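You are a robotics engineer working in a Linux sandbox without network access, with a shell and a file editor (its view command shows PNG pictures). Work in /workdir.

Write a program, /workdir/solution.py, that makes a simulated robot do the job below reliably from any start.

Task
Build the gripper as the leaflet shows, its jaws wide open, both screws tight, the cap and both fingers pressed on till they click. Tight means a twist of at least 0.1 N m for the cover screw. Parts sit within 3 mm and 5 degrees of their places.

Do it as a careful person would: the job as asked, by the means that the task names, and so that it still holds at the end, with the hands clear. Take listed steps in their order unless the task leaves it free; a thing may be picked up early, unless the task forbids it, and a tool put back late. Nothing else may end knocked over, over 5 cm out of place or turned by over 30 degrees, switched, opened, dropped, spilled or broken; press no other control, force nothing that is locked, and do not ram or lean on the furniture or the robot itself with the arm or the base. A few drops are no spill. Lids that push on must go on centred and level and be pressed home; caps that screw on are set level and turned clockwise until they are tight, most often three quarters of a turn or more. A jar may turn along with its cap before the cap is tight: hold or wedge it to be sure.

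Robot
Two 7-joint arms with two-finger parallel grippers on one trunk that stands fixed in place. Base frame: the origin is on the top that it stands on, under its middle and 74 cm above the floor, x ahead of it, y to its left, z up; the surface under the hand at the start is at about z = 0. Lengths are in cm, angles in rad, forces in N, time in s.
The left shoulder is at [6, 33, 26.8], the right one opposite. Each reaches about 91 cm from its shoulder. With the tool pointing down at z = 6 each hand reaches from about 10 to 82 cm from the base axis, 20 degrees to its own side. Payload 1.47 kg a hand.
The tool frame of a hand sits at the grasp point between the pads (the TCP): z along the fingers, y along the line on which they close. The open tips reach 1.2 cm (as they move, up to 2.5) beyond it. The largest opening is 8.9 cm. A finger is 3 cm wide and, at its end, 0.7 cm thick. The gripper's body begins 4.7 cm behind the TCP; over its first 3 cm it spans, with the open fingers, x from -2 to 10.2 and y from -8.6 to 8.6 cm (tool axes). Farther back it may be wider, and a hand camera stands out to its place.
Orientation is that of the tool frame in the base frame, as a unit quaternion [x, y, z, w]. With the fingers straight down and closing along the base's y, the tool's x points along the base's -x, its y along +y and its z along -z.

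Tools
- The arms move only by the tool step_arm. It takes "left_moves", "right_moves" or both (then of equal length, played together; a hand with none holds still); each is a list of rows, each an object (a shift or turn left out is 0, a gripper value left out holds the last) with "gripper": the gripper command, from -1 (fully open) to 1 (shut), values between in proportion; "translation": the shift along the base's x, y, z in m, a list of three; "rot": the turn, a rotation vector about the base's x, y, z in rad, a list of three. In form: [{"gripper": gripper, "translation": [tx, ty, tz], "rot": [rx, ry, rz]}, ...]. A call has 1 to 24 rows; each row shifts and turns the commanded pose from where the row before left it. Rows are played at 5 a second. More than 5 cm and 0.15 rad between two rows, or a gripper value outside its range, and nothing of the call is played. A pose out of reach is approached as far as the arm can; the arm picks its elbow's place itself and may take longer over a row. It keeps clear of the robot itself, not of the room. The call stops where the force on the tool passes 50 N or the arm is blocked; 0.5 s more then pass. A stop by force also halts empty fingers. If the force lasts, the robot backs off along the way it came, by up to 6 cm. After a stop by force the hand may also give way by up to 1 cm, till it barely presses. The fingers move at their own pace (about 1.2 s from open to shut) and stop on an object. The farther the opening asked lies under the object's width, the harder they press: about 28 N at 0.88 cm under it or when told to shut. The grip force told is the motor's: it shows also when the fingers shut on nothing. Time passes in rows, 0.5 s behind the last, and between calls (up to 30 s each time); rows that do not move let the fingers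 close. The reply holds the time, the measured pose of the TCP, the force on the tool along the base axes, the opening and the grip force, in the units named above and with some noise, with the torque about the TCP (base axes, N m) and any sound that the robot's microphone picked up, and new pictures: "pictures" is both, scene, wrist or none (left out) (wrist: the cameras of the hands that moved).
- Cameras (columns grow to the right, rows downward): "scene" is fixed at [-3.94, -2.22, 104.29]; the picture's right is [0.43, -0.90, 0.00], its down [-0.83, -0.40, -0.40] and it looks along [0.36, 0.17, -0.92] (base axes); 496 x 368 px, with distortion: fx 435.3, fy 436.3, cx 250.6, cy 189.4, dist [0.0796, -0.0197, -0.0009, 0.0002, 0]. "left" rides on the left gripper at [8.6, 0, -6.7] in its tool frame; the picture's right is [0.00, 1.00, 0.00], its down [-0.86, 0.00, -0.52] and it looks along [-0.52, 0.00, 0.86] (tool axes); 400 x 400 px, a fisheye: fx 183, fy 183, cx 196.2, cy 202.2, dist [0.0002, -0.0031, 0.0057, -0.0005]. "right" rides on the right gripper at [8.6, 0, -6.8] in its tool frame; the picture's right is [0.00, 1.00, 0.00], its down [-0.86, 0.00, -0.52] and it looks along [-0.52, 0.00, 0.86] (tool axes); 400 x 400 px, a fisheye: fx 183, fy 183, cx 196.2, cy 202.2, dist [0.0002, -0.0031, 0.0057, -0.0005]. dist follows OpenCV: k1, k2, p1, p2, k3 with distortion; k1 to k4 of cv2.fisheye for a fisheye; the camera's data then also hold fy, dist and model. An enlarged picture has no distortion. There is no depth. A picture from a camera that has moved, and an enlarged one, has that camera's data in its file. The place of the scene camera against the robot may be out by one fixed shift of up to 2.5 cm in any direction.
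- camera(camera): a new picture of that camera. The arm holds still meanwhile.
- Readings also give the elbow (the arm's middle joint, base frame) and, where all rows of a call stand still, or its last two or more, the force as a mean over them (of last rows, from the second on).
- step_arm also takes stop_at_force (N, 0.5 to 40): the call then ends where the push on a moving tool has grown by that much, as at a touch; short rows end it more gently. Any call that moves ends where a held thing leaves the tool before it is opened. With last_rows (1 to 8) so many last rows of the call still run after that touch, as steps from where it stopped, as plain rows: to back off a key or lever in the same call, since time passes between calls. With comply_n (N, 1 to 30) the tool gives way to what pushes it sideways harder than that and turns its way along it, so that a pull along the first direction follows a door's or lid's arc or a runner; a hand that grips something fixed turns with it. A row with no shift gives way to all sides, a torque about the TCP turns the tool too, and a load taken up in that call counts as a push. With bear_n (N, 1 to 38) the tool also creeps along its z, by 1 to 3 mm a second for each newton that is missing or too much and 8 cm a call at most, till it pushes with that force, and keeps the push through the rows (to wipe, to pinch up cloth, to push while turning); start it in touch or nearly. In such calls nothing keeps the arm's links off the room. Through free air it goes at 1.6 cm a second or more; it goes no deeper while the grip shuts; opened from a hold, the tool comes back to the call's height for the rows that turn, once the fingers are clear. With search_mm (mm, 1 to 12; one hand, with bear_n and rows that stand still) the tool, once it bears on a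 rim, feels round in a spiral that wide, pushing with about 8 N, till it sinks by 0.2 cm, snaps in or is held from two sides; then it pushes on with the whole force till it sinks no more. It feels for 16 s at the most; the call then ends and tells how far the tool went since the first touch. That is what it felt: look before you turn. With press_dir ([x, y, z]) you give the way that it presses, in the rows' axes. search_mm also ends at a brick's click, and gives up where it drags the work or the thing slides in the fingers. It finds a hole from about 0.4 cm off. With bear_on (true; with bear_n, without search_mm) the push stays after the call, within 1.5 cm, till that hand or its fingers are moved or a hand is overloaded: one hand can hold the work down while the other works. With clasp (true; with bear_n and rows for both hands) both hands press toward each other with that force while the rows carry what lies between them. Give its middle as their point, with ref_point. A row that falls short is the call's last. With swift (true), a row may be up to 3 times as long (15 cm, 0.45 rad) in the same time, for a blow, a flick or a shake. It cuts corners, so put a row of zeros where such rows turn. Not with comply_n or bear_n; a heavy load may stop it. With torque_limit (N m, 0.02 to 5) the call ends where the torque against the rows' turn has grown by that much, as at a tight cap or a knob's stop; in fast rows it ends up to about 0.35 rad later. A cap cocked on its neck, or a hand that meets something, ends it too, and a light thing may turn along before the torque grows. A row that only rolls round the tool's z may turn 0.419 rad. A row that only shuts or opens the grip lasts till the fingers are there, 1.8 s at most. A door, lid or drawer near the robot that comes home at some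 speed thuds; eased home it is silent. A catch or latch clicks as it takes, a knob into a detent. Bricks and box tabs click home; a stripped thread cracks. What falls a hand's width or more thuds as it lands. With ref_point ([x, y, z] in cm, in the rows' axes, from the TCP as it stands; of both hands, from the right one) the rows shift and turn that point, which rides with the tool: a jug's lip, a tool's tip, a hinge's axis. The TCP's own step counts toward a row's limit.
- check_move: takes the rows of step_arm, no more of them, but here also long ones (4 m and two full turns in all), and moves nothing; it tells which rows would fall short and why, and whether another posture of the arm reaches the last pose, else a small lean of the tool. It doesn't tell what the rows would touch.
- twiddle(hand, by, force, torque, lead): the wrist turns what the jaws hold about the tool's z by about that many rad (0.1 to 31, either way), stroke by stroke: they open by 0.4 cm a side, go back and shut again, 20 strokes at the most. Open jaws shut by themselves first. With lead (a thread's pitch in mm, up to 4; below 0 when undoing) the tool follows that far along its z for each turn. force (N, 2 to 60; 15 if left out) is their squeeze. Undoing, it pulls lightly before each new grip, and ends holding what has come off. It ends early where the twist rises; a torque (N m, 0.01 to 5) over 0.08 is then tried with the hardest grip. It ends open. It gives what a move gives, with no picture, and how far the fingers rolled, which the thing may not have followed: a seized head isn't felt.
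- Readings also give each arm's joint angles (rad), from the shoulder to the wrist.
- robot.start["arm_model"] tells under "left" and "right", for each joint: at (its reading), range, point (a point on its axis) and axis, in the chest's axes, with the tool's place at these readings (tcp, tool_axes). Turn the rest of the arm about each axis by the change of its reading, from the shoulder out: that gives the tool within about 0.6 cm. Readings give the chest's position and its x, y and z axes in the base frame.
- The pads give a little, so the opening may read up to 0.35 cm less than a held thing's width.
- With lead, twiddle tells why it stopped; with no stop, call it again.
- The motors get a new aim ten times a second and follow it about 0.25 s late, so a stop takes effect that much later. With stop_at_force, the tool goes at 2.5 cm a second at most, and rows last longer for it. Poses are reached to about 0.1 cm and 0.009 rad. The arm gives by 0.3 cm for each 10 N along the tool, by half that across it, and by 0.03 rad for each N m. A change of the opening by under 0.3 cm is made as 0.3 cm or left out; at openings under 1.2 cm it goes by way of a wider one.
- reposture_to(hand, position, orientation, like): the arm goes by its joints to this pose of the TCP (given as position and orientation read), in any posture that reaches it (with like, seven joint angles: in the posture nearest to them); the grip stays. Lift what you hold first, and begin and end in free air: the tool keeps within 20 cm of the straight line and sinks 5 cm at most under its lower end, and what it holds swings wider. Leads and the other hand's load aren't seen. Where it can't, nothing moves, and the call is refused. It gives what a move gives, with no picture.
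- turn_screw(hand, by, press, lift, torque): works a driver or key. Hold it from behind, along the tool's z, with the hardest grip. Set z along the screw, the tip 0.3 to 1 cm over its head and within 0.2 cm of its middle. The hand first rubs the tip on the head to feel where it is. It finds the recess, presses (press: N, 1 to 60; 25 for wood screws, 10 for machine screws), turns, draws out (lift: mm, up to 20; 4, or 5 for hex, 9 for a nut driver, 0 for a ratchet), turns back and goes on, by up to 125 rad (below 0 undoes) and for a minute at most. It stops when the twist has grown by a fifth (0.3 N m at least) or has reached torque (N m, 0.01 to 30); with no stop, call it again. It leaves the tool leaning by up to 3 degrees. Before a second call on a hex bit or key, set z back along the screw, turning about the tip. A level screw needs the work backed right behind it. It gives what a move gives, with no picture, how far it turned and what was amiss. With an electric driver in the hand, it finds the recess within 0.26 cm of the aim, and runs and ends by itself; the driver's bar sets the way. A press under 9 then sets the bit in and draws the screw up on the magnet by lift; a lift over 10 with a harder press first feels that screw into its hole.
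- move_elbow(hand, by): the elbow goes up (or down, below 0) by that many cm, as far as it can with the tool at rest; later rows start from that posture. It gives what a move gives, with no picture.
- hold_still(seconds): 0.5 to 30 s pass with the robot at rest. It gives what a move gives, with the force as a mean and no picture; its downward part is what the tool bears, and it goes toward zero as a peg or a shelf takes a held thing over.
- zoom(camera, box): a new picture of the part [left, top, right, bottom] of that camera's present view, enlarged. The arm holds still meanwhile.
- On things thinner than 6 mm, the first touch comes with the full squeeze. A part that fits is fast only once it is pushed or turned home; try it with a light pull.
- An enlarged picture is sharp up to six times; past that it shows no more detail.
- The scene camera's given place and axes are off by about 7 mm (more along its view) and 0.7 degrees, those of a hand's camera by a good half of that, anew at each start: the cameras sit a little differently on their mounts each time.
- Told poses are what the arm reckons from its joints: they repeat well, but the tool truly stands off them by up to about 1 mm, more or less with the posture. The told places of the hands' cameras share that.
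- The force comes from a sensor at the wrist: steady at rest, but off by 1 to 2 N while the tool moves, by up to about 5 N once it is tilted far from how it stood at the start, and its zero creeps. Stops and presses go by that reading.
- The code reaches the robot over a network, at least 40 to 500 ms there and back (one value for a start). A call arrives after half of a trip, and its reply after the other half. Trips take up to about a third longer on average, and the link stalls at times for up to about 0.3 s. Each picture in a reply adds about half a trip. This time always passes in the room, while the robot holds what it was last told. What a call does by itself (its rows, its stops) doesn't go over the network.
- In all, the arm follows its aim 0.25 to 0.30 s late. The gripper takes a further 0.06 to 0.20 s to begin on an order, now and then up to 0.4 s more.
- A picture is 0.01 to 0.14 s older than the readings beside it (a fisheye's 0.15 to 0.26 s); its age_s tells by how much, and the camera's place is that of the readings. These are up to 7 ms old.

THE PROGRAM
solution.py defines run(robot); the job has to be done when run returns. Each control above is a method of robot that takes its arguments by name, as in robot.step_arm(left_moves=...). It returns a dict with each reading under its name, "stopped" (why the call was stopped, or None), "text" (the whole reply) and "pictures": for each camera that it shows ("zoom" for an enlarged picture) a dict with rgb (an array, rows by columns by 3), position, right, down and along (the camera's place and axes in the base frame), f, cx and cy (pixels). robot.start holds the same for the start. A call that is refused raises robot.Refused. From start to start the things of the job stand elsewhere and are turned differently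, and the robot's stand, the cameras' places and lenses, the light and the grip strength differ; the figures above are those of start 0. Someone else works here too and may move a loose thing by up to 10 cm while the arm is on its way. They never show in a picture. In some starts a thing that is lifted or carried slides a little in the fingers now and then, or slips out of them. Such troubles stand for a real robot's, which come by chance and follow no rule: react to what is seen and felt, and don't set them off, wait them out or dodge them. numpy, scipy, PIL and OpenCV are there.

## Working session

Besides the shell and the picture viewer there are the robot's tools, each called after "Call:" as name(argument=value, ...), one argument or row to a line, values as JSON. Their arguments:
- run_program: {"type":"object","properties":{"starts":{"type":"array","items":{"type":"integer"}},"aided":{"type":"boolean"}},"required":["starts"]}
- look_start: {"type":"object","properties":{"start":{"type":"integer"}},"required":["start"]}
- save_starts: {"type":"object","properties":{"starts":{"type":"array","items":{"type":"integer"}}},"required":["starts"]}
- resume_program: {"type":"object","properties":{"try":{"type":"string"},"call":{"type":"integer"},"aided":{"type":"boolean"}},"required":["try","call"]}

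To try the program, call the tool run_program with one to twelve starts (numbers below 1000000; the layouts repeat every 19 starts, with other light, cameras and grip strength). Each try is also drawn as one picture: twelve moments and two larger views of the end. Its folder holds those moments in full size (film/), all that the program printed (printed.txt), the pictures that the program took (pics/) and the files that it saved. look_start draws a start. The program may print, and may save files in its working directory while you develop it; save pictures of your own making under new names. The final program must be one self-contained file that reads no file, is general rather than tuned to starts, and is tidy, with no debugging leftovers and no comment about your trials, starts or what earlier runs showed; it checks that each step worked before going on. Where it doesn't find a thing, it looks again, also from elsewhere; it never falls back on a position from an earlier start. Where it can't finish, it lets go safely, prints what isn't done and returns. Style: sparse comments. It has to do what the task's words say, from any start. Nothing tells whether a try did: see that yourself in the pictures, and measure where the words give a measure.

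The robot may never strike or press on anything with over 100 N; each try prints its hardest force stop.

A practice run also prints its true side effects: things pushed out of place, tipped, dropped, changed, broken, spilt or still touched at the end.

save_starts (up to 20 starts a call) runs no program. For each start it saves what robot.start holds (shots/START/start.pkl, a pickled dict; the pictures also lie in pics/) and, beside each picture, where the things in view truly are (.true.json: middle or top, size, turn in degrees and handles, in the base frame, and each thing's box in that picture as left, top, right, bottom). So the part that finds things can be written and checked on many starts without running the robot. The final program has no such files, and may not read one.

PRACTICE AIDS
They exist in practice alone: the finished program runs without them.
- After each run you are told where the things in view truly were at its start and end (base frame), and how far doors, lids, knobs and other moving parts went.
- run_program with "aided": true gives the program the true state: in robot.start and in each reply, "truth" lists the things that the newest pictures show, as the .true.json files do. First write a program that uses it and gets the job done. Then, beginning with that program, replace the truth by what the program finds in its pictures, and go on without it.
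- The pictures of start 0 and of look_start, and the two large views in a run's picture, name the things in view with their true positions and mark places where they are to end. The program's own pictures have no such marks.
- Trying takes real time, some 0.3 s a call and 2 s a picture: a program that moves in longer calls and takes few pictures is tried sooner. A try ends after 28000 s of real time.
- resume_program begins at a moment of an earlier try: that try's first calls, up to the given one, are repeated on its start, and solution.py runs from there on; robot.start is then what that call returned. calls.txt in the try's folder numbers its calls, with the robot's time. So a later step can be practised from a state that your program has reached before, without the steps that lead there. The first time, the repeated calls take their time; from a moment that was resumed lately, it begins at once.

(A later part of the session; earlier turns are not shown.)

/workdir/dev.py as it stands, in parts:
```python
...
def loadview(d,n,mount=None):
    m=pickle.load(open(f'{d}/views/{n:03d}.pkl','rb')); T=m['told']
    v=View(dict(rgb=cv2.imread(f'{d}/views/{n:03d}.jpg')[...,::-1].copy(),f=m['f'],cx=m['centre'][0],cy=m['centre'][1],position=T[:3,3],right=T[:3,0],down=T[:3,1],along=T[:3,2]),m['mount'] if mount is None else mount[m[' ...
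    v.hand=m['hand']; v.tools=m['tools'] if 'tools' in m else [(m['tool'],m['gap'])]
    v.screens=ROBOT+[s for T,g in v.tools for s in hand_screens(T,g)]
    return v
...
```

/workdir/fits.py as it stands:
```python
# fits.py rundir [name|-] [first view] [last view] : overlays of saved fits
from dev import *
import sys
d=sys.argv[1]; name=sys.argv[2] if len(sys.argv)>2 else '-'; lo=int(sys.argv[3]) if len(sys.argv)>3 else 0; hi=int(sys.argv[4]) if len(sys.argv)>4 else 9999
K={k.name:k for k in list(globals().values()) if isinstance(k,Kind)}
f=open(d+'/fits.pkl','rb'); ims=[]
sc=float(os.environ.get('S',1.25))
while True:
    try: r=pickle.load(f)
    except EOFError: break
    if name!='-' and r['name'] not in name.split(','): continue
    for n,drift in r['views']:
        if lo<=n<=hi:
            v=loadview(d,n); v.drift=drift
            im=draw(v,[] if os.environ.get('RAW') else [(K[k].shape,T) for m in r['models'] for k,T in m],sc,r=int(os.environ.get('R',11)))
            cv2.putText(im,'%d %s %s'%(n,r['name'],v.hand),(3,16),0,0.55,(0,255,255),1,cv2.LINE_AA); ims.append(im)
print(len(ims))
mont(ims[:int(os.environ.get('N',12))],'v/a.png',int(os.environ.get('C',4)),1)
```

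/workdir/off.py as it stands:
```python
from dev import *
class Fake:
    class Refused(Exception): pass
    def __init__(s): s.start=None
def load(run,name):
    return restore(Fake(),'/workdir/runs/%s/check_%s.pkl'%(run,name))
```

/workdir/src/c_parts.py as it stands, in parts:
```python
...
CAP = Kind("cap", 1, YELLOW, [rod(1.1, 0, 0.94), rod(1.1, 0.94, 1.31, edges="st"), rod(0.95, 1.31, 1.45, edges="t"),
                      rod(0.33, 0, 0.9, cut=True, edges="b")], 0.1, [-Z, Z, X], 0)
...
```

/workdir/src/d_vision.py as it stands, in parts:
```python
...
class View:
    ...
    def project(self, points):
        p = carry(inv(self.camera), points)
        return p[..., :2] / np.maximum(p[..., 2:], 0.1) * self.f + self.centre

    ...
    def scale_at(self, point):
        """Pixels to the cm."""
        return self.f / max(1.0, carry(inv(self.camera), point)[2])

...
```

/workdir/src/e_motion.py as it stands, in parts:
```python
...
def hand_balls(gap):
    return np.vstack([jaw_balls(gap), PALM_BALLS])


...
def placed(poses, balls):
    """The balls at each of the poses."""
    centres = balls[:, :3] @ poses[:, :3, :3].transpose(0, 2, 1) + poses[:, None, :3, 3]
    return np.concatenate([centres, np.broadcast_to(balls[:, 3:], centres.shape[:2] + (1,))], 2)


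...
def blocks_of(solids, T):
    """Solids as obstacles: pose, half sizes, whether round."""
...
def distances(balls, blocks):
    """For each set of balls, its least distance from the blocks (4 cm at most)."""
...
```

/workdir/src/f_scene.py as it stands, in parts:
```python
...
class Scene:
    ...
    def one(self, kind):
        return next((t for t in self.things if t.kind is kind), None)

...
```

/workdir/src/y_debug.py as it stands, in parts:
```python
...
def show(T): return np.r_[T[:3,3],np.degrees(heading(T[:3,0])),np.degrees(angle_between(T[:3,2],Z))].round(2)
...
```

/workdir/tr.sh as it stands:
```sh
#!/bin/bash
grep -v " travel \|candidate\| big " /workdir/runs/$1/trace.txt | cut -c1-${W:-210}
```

Call:
resume_program(
  try="015_start0",
  call=328,
)

```text
start 0: the program ran to its end; ended at 2004 s after 768 calls; force stops 0; side effects: none; picture: runs/020_start0/film.png
truly, at the start (base frame, cm): gripper body middle [32.1, 8.5, 4.4], turned -102.0 degrees; toothed slide middle [29.8, 42.0, 2.6], turned -90.0 degrees; red finger pad middle [44.1, 18.5, 1.6], turned -158.0 degrees; toothed slide middle [21.5, 38.0, 2.2], turned -11.0 degrees; red finger pad middle [63.6, 38.5, 1.6], turned 138.0 degrees; brass pinion middle [14.6, -6.0, 1.3], turned -56.0 degrees; blue slotted cover middle [35.3, -13.5, 1.3], turned -90.0 degrees; flanged bush middle [34.9, -33.5, 0.8], turned 73.0 degrees; gripper finger middle [30.0, 22.2, 1.1], turned -112.0 degrees; gripper finger middle [41.9, 31.9, 1.9], turned -12.0 degrees; yellow shaft cap middle [22.3, 2.4, 0.7], turned 144.0 degrees; cover screw middle [41.4, 5.0, 0.4], turned 129.0 degrees; cover screw middle [22.6, 6.4, 0.4], turned -37.0 degrees; gripper leaflet middle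 [62.3, 7.4, 13.3], turned -90.0 degrees; cross screwdriver middle [44.3, -16.5, 2.4], turned -90.0 degrees; jaw board middle [36.8, 36.5, 0.5], turned -90.0 degrees
truly, at the end (base frame, cm): gripper body middle [32.1, 8.3, 4.4], turned -101.0 degrees; toothed slide middle [31.7, 6.7, 6.7], turned 79.0 degrees; red finger pad middle [44.1, 18.5, 1.6], turned -158.0 degrees; toothed slide middle [32.5, 10.1, 6.7], turned -101.0 degrees; red finger pad middle [63.6, 38.5, 1.6], turned 138.0 degrees; blue slotted cover middle [32.1, 8.4, 6.5], turned -101.0 degrees; flanged bush middle [32.1, 8.4, 6.9], turned 145.0 degrees; gripper finger middle [31.3, 4.2, 9.3], turned 79.0 degrees; gripper finger middle [32.9, 12.6, 9.4], turned -102.0 degrees; yellow shaft cap middle [32.1, 8.3, 8.5], turned -29.0 degrees; cover screw middle [33.3, 14.2, 6.6], turned -90.0 degrees; cover screw middle [30.9, 2.5, 6.5], turned -104.0 degrees; cover board middle [36.8, -16.5, 0.9], turned -90.0 degrees; cross screwdriver middle [43.5, -16.1, 2.1], turned -93.0 degrees; gripper leaflet middle [62.3, 7.4, 13.3], turned -90.0 degrees; jaw board middle [36.8, 36.5, 0.5], turned -90.0 degrees
```

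```bash
cd /workdir && W=330 ./tr.sh 020_start0 | cut -d' ' -f1,4- | grep -v "last look\|identify\| down \|compare\|host\|error\|inspect\|touch\"}\|pick\|checkpoint" | head -120 | cut -d' ' -f1,3-
```

```text
c344 closed right screwdriver gap 3.28 width 3.20 [0.5 0.5 0.3]
c348 held [-0.08 -0.1   0.07  0.    0.09  0.55] 0.76 42.46 1
c358 handover [-0.16  0.09  0.11  0.05 -0.19  0.28] 0.69 83.41
c363 closed left screwdriver gap 3.36 width 3.30 [1.5 0.4 1.8]
c369 held [ 0.3   0.25  0.06 -0.37  0.87  0.01] 0.80 41.26 1
c386 driver in tool [  0.35   0.27  18.74 179.96 178.49] sunk 0.02 q7 0.07
c387   reply turn_screw {'turned': 15.324}
c391 screw [-6.01 -0.03  5.71 27.92  0.29] 0.82 [31.97  8.45 -0.03 78.31  0.33]
c400 driver in tool [ -0.42  -0.03  18.91 179.98 178.99] sunk -0.20 q7 0.01
c401   reply turn_screw {'stopped': 'the twist has grown', 'turned': 9.512}
c405 screw [-6.   -0.01  5.51 27.92  0.69] 0.84 [31.94  8.44  0.01 78.59  0.24]
c412 held [ 0.06 -0.    0.13 -0.06  0.08 -0.  ] 0.79 40.66 1
c427 driver in tool [ -0.49  -0.04  18.85 179.98 178.85] sunk 0.15 q7 0.04
c428   reply turn_screw {'turned': 9.442}
c430 RETRY fell short
c439 held [-0.93  0.04  0.71  0.21 -2.37  0.01] 0.73 37.96 36
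c447 handover [-0.03  0.61  0.46  0.32 -1.17 -2.44] 0.73 142.81
c452 closed right screwdriver gap 2.93 width 3.20 [-1.4  0.8  0. ]
c458 held [-0.22 -0.01  0.12  0.   -0.05  0.03] 0.73 39.46 1
c482 closed right screwdriver gap 2.96 width 3.20 [0.5 0.3 0.5]
c486 held [-0.06 -0.05  0.01 -0.   -0.3   0.05] 0.71 40.81 1
c495 handover [-0.13 -0.53  0.06 -0.31 -0.17  0.12] 0.66 77.56
c500 closed left screwdriver gap 2.99 width 3.30 [2.8 1.2 1.2]
c508 held [-0.12  0.21  0.34 -0.19  0.43  0.  ] 0.80 35.86 1
c523 driver in tool [ -0.04   0.16  18.9  179.87 178.81] sunk 0.94 q7 0.07
c524   reply turn_screw {'stopped': 'the bit has slid off the head', 'turned': 6.44}
c528 screw [  5.97  -0.07   6.06 157.63   1.07] 0.55 [31.93  8.5  -0.07 78.44  0.28]
c533 held [-0.47 -0.12  0.93  0.07  0.18 -0.01] 0.77 35.26 4
c542 handover [ 0.25  0.9   0.23  1.01 -2.51 -2.27] 0.70 145.21
c547 closed right screwdriver gap 2.87 width 3.20 [-1.7  0.6  0. ]
c553 held [-0.08  0.09  0.17  0.01  0.57  0.72] 0.71 38.26 1
c573 closed right bush gap 2.41 width 2.40 [0.4 0.3 0.3]
c577 held [-0.07  0.05 -0.11 -0.2   1.92  0.01] 0.72 17.11 1
c587   descent left 0.12 [-0.01  0.   -0.12 -0.03 -0.12  0.  ] [0.5 0.3 0.5]
c594 verify bush [ 0.04 -0.04  0.04 -0.22 -1.03 -0.  ] 0.83 0.76 body [32.13  8.47  0.   78.44  0.3 ]
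c615 closed right cap gap 2.20 width 2.20 [0.6 0.3 0.3]
c623 held [-0.06  0.04  0.32  0.13 -0.81  0.  ] 0.78 20.11 1
c633   descent left 0.78 [-0.   -0.   -0.78 -0.16  0.24 -0.  ] [ 0.  -0.2  1. ]
c641   descent left 0.77 [ 0.   -0.   -0.77  0.12 -0.24  0.  ] [0.1 0.1 1.2]
c649   descent left 0.76 [ 0.01 -0.   -0.76  0.16  0.01  0.  ] [ 0.9 -0.2  1. ]
c657   descent left 0.80 [ 0.03 -0.02 -0.8   0.24 -0.19  0.  ] [0.4 0.  1. ]
c660 RETRY the cap does not go in
c668 held [-0.05 -0.1   0.06  0.22 -0.36  0.  ] 0.74 19.51 1
c695 closed right cap gap 2.20 width 2.20 [0.5 0.3 0.5]
c699 held [-0.12 -0.01  0.08 -0.43 -0.8  -0.  ] 0.73 19.31 1
c709   descent left 0.73 [-0.03 -0.02 -0.73  0.13 -0.01  0.  ] [ 0.1 -0.6  0. ]
c717   descent left 0.80 [-0.02 -0.06 -0.8   0.04  0.17 -0.  ] [ 0.2 -0.6  1.3]
c725   descent left 0.78 [-0.08 -0.03 -0.78  0.24 -0.09  0.  ] [ 0.5 -0.8  1. ]
c733   descent left 0.78 [-0.04 -0.05 -0.78  0.19 -0.23  0.  ] [ 0.6 -0.8  0.9]
c736 RETRY the cap does not go in
c742 held [-0.09  0.09  0.21 -0.16 -0.65  0.  ] 0.79 19.01 1
c770 closed right cap gap 2.15 width 2.20 [ 0.7 -0.1  0.3]
c775 held [-0.15  0.07  0.07  0.07 -1.11  0.  ] 0.72 17.51 1
c785   descent left 0.74 [-0.01  0.03 -0.74  0.19  0.31  0.  ] [ 0.7 -0.6  0.7]
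c793   descent left 0.80 [-0.03 -0.02 -0.8  -0.2  -0.07 -0.  ] [ 0.6 -0.7  0.9]
c801   descent left 0.75 [-0.03 -0.02 -0.75 -0.07 -0.05 -0.  ] [ 0.5 -0.8  0.8]
c809   descent left 0.79 [-0.04  0.04 -0.79 -0.14  0.03 -0.  ] [ 0.3 -0.6  1.1]
c812 RETRY the cap does not go in
c819 held [-0.02 -0.12  0.04  0.03 -0.42  0.  ] 0.80 18.91 1
c846 closed right cap gap 2.20 width 2.20 [0.5 0.1 0.1]
c850 held [-0.25  0.03  0.02 -0.   -1.34 -0.  ] 0.73 19.41 1
c860   descent left 0.05 [-0.01  0.05 -0.05 -0.32  0.06 -0.  ] [ 0.7 -0.1  0.6]
c863   push 8 left 0.05 [ 0.4 -0.2  1.2] 
c865      pull 0.15 0.14 [ 0.6 -0.1  0. ] 
c867      pull 0.30 0.33 [ 0.6  0.  -0.1] 
c869      pull 0.45 0.43 [ 0.6  0.2 -0.2] 
c871   reply step_arm {'stopped': "stopped in row 10 (right hand): touch", 'heard': 'snap'}
c871   push 12 left -0.10 [ 1.4  0.8 -1.8] snap
c873      pull 0.15 -0.09 [ 1.1  0.9 -5.9] snap
c875      pull 0.30 -0.09 [ 1.1  1.2 -9.2] snap
c877      pull 0.45 -0.09 [  1.2   0.3 -14.3] snap
c879   push 16 left -0.09 [-0.9 -4.  -4. ] snap
c881      pull 0.15 -0.09 [ 0.1 -4.4 -5.5] snap
c883      pull 0.30 -0.09 [ 1.4 -2.6 -9.4] snap
c885      pull 0.45 -0.08 [  2.2  -1.8 -11.5] snap
c887   push 20 left -0.09 [-0.3 -4.1 -3. ] snap
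c889      pull 0.15 -0.09 [ 0.4 -2.7 -5. ] snap
c891      pull 0.30 -0.09 [ 1.2  0.8 -9.1] snap
c893      pull 0.45 -0.09 [  1.5   1.5 -12.3] snap
c895   push 25 left -0.09 [-0.8 -2.5 -1.5] snap
c897      pull 0.15 -0.09 [ 0.6  0.  -3.2] snap
c899      pull 0.30 -0.09 [ 1.2  1.2 -9. ] snap
c901      pull 0.45 -0.09 [  1.6   1.6 -12.3] snap
c907 verify cap [-0.02 -0.03 -0.09  0.34 -0.12 -0.  ] 0.71 0.77 body [32.11  8.46 -0.02 78.43  0.35]
c924 closed left finger gap 2.00 width 2.00 [0.1 1.4 1. ]
c930 held [ 0.14 -0.02 -0.11  0.06 -0.12 -0.15] 0.78 23.21 1
c942   descent left 0.34 [-0.01 -0.05 -0.34  0.08  0.15  0.01] [-0.8  1.6  1.2]
c945   push 8 left 0.33 [-1.   1.9  2.3] 
c947      pull 0.15 0.43 [-0.1  1.   0.3] 
c949      pull 0.30 0.60 [-0.2  1.1  0.3] 
c951      pull 0.45 0.78 [0.  1.3 0.2] 
c953   push 12 left 0.31 [-1.1  2.   2.5] 
c955      pull 0.15 0.42 [-0.3  1.2  0.4] 
c957      pull 0.30 0.53 [-0.2  1.1  0.5] 
c959      pull 0.45 0.73 [0.  1.6 0.2] 
c961   push 16 left 0.30 [-0.6  2.2  3.1] 
c963      pull 0.15 0.39 [0.  1.1 0.2] 
c965      pull 0.30 0.59 [-0.4  1.3  0.3] 
c967      pull 0.45 0.66 [-0.4  1.2  0. ] 
c969   push 20 left 0.31 [-0.9  2.4  4. ] 
c971      pull 0.15 0.39 [-0.1  1.2  0.1] 
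c973      pull 0.30 0.57 [0.  1.3 0.5] 
c975      pull 0.45 0.67 [0.  1.4 0.3] 
c977   push 25 left 0.30 [-0.8  2.   4.3] 
c979      pull 0.15 0.39 [0.1 1.2 0.4] 
c981      pull 0.30 0.47 [-0.2  1.4  0.3] 
c983      pull 0.45 0.65 [-0.3  1.4  0.4] 
c989 verify finger [ 0.04  0.05  0.1   0.17 -0.07 -0.23] 0.76 0.74 body [32.01  8.5   0.05 78.52  0.29]
c1011 closed left finger gap 2.00 width 2.00 [-0.1  0.6  1.1]
c1017 held [-0.08  0.19  0.03  0.14 -0.12 -0.56] 0.81 30.11 1
c1026 handover [ 0.16  0.16  0.01  0.93  0.44 -0.14] 0.72 101.51
c1031 closed right finger gap 1.80 width 1.80 [-0.1 -0.7  0.1]
c1038 held [ 0.11 -0.05  0.2  -0.4   1.43 -0.21] 0.79 22.11 1
c1048   descent left 0.09 [-0.01 -0.02 -0.09  0.05 -0.08 -0.15] [ 0.2 -0.5  2.7]
c1051   push 8 left 0.10 [ 0.5 -0.2  1.8] 
c1053      pull 0.15 0.22 [0.7 0.1 0.1] 
c1055      pull 0.30 0.38 [ 0.8  0.  -0.1] 
c1057      pull 0.45 0.46 [0.8 0.2 0.1] 
c1059   push 12 left 0.12 [ 0.4 -0.1  1.4] 
c1061      pull 0.15 0.24 [0.8 0.1 0. ] 
```

```bash
cd /workdir && W=330 ./tr.sh 020_start0 | awk 'substr($1,2)+0>1058' | grep -v "touch\"}\|pull 0.[13]" | cut -d' ' -f1,5- | cut -c1-150; grep -n "checkpoint\|c428 \|c523 \|c528 " runs/020_start0/trace.txt | cut -d' ' -f1,2,6 | cut -d: -f2 | tr '\n' ';'; S=0.8 C=4 python3 fits.py runs/020_start0 compare $(grep "^c523 " runs/020_start0/trace.txt | head -1 | cut -d' ' -f2 | tr -d v | awk '{print $1-5,$1+2}')
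```

```text
c1059   push 12 left 0.12 [ 0.4 -0.1  1.4] 
c1065      pull 0.45 0.47 [ 0.7  0.3 -0.3] 
c1067   push 16 left 0.10 [0.7 0.  1.3] 
c1073      pull 0.45 0.46 [ 0.8  0.2 -0.1] 
c1075   push 20 left 0.09 [0.9 0.4 1.2] 
c1081      pull 0.45 0.44 [ 0.8  0.3 -0.1] 
c1083   reply step_arm {'stopped': "stopped in row 18 (right hand): touch", 'heard': 'snap'}
c1083   push 25 left -0.03 [0.5 0.6 1.3] snap
c1089      pull 0.45 0.16 [ 1.3  2.5 -6. ] snap
c1095 verify finger [ 0.08 -0.01  0.01  0.11  0.18  0.66] 0.78 0.79 body [32.11  8.3   0.04 78.49  0.2 ]
c1096 checkpoint end_1096
c328 v119 tighten_328;c428 v151 ;c465 v156 tighten_465;c523 v172 in;c528 v174 held;c528 v174 [;c558 v179 part_558;c595 v193 part_595;c677 v218 part_677;c751 v243 part_751;c828 v268 part_828;c908 v282 part_908;c991 v296 part_991;c1096 v314 end_1096;8
```

View /workdir/v/a.png

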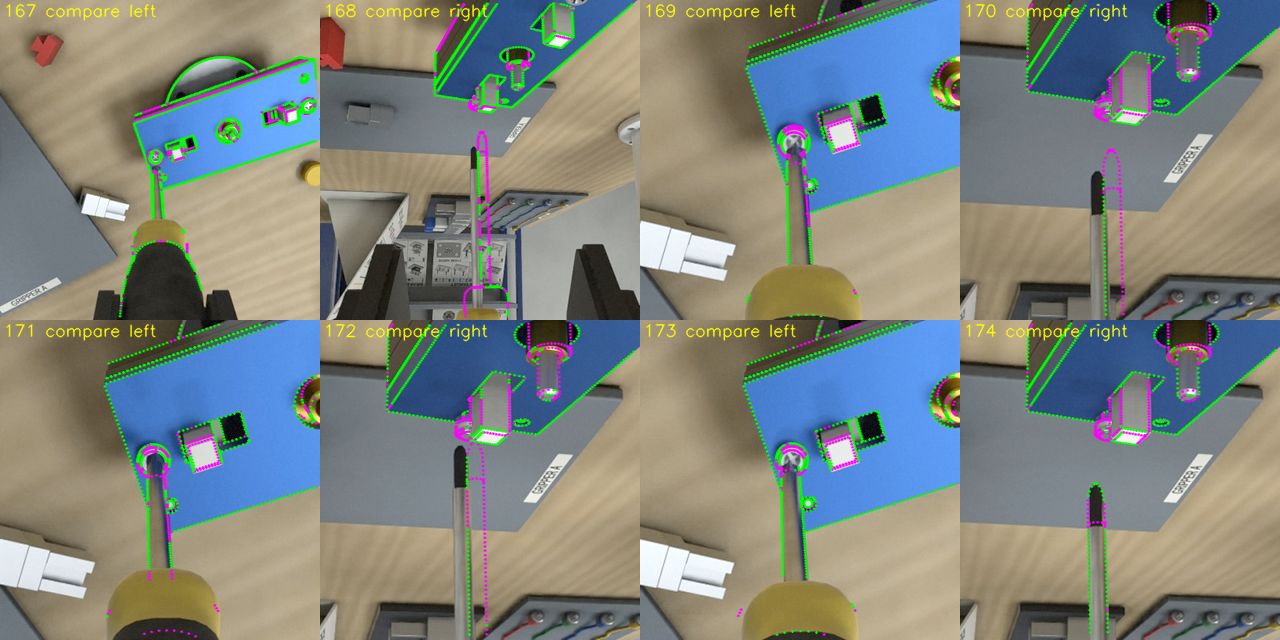

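```bash
cd /workdir && cat > t8.py <<'E'
from off import *
d='runs/020_start0'; ims=[]
job=load('020_start0','part_908')
for n in (293,294):
    v=loadview(d,n); T,g=v.tools[0]
    im=cv2.resize(v.rgb[...,::-1],None,fx=1.5,fy=1.5,interpolation=cv2.INTER_CUBIC); im=(255*(im/255.)**0.6).astype(np.uint8)
    B=placed(T[None],hand_balls(g))[0]
    if v.hand=='right':
        for b in B:
            p=(v.project(b[:3])+0.5)*1.5; cv2.circle(im,(int(p[0]),int(p[1])),int(b[3]*v.scale_at(b[:3])*1.5),(0,255,0),1,cv2.LINE_AA)
    ims.append(im)
cap=job.scene.one(CAP); dist=distances(B[:,None],blocks_of(CAP.bulk,cap.T)); i=dist.argmin(); print(dist[i],hand_balls(g)[i],show(T),cap.T[:3,3])
cv2.imwrite('v/a.png',np.hstack(ims))
E
python3 t8.py
```

```text
0.08369712841260879 [-1.2   1.33 -0.98  0.33] [ 32.47  10.45   9.91  77.96 119.96] [32.113  8.474  7.754]
```

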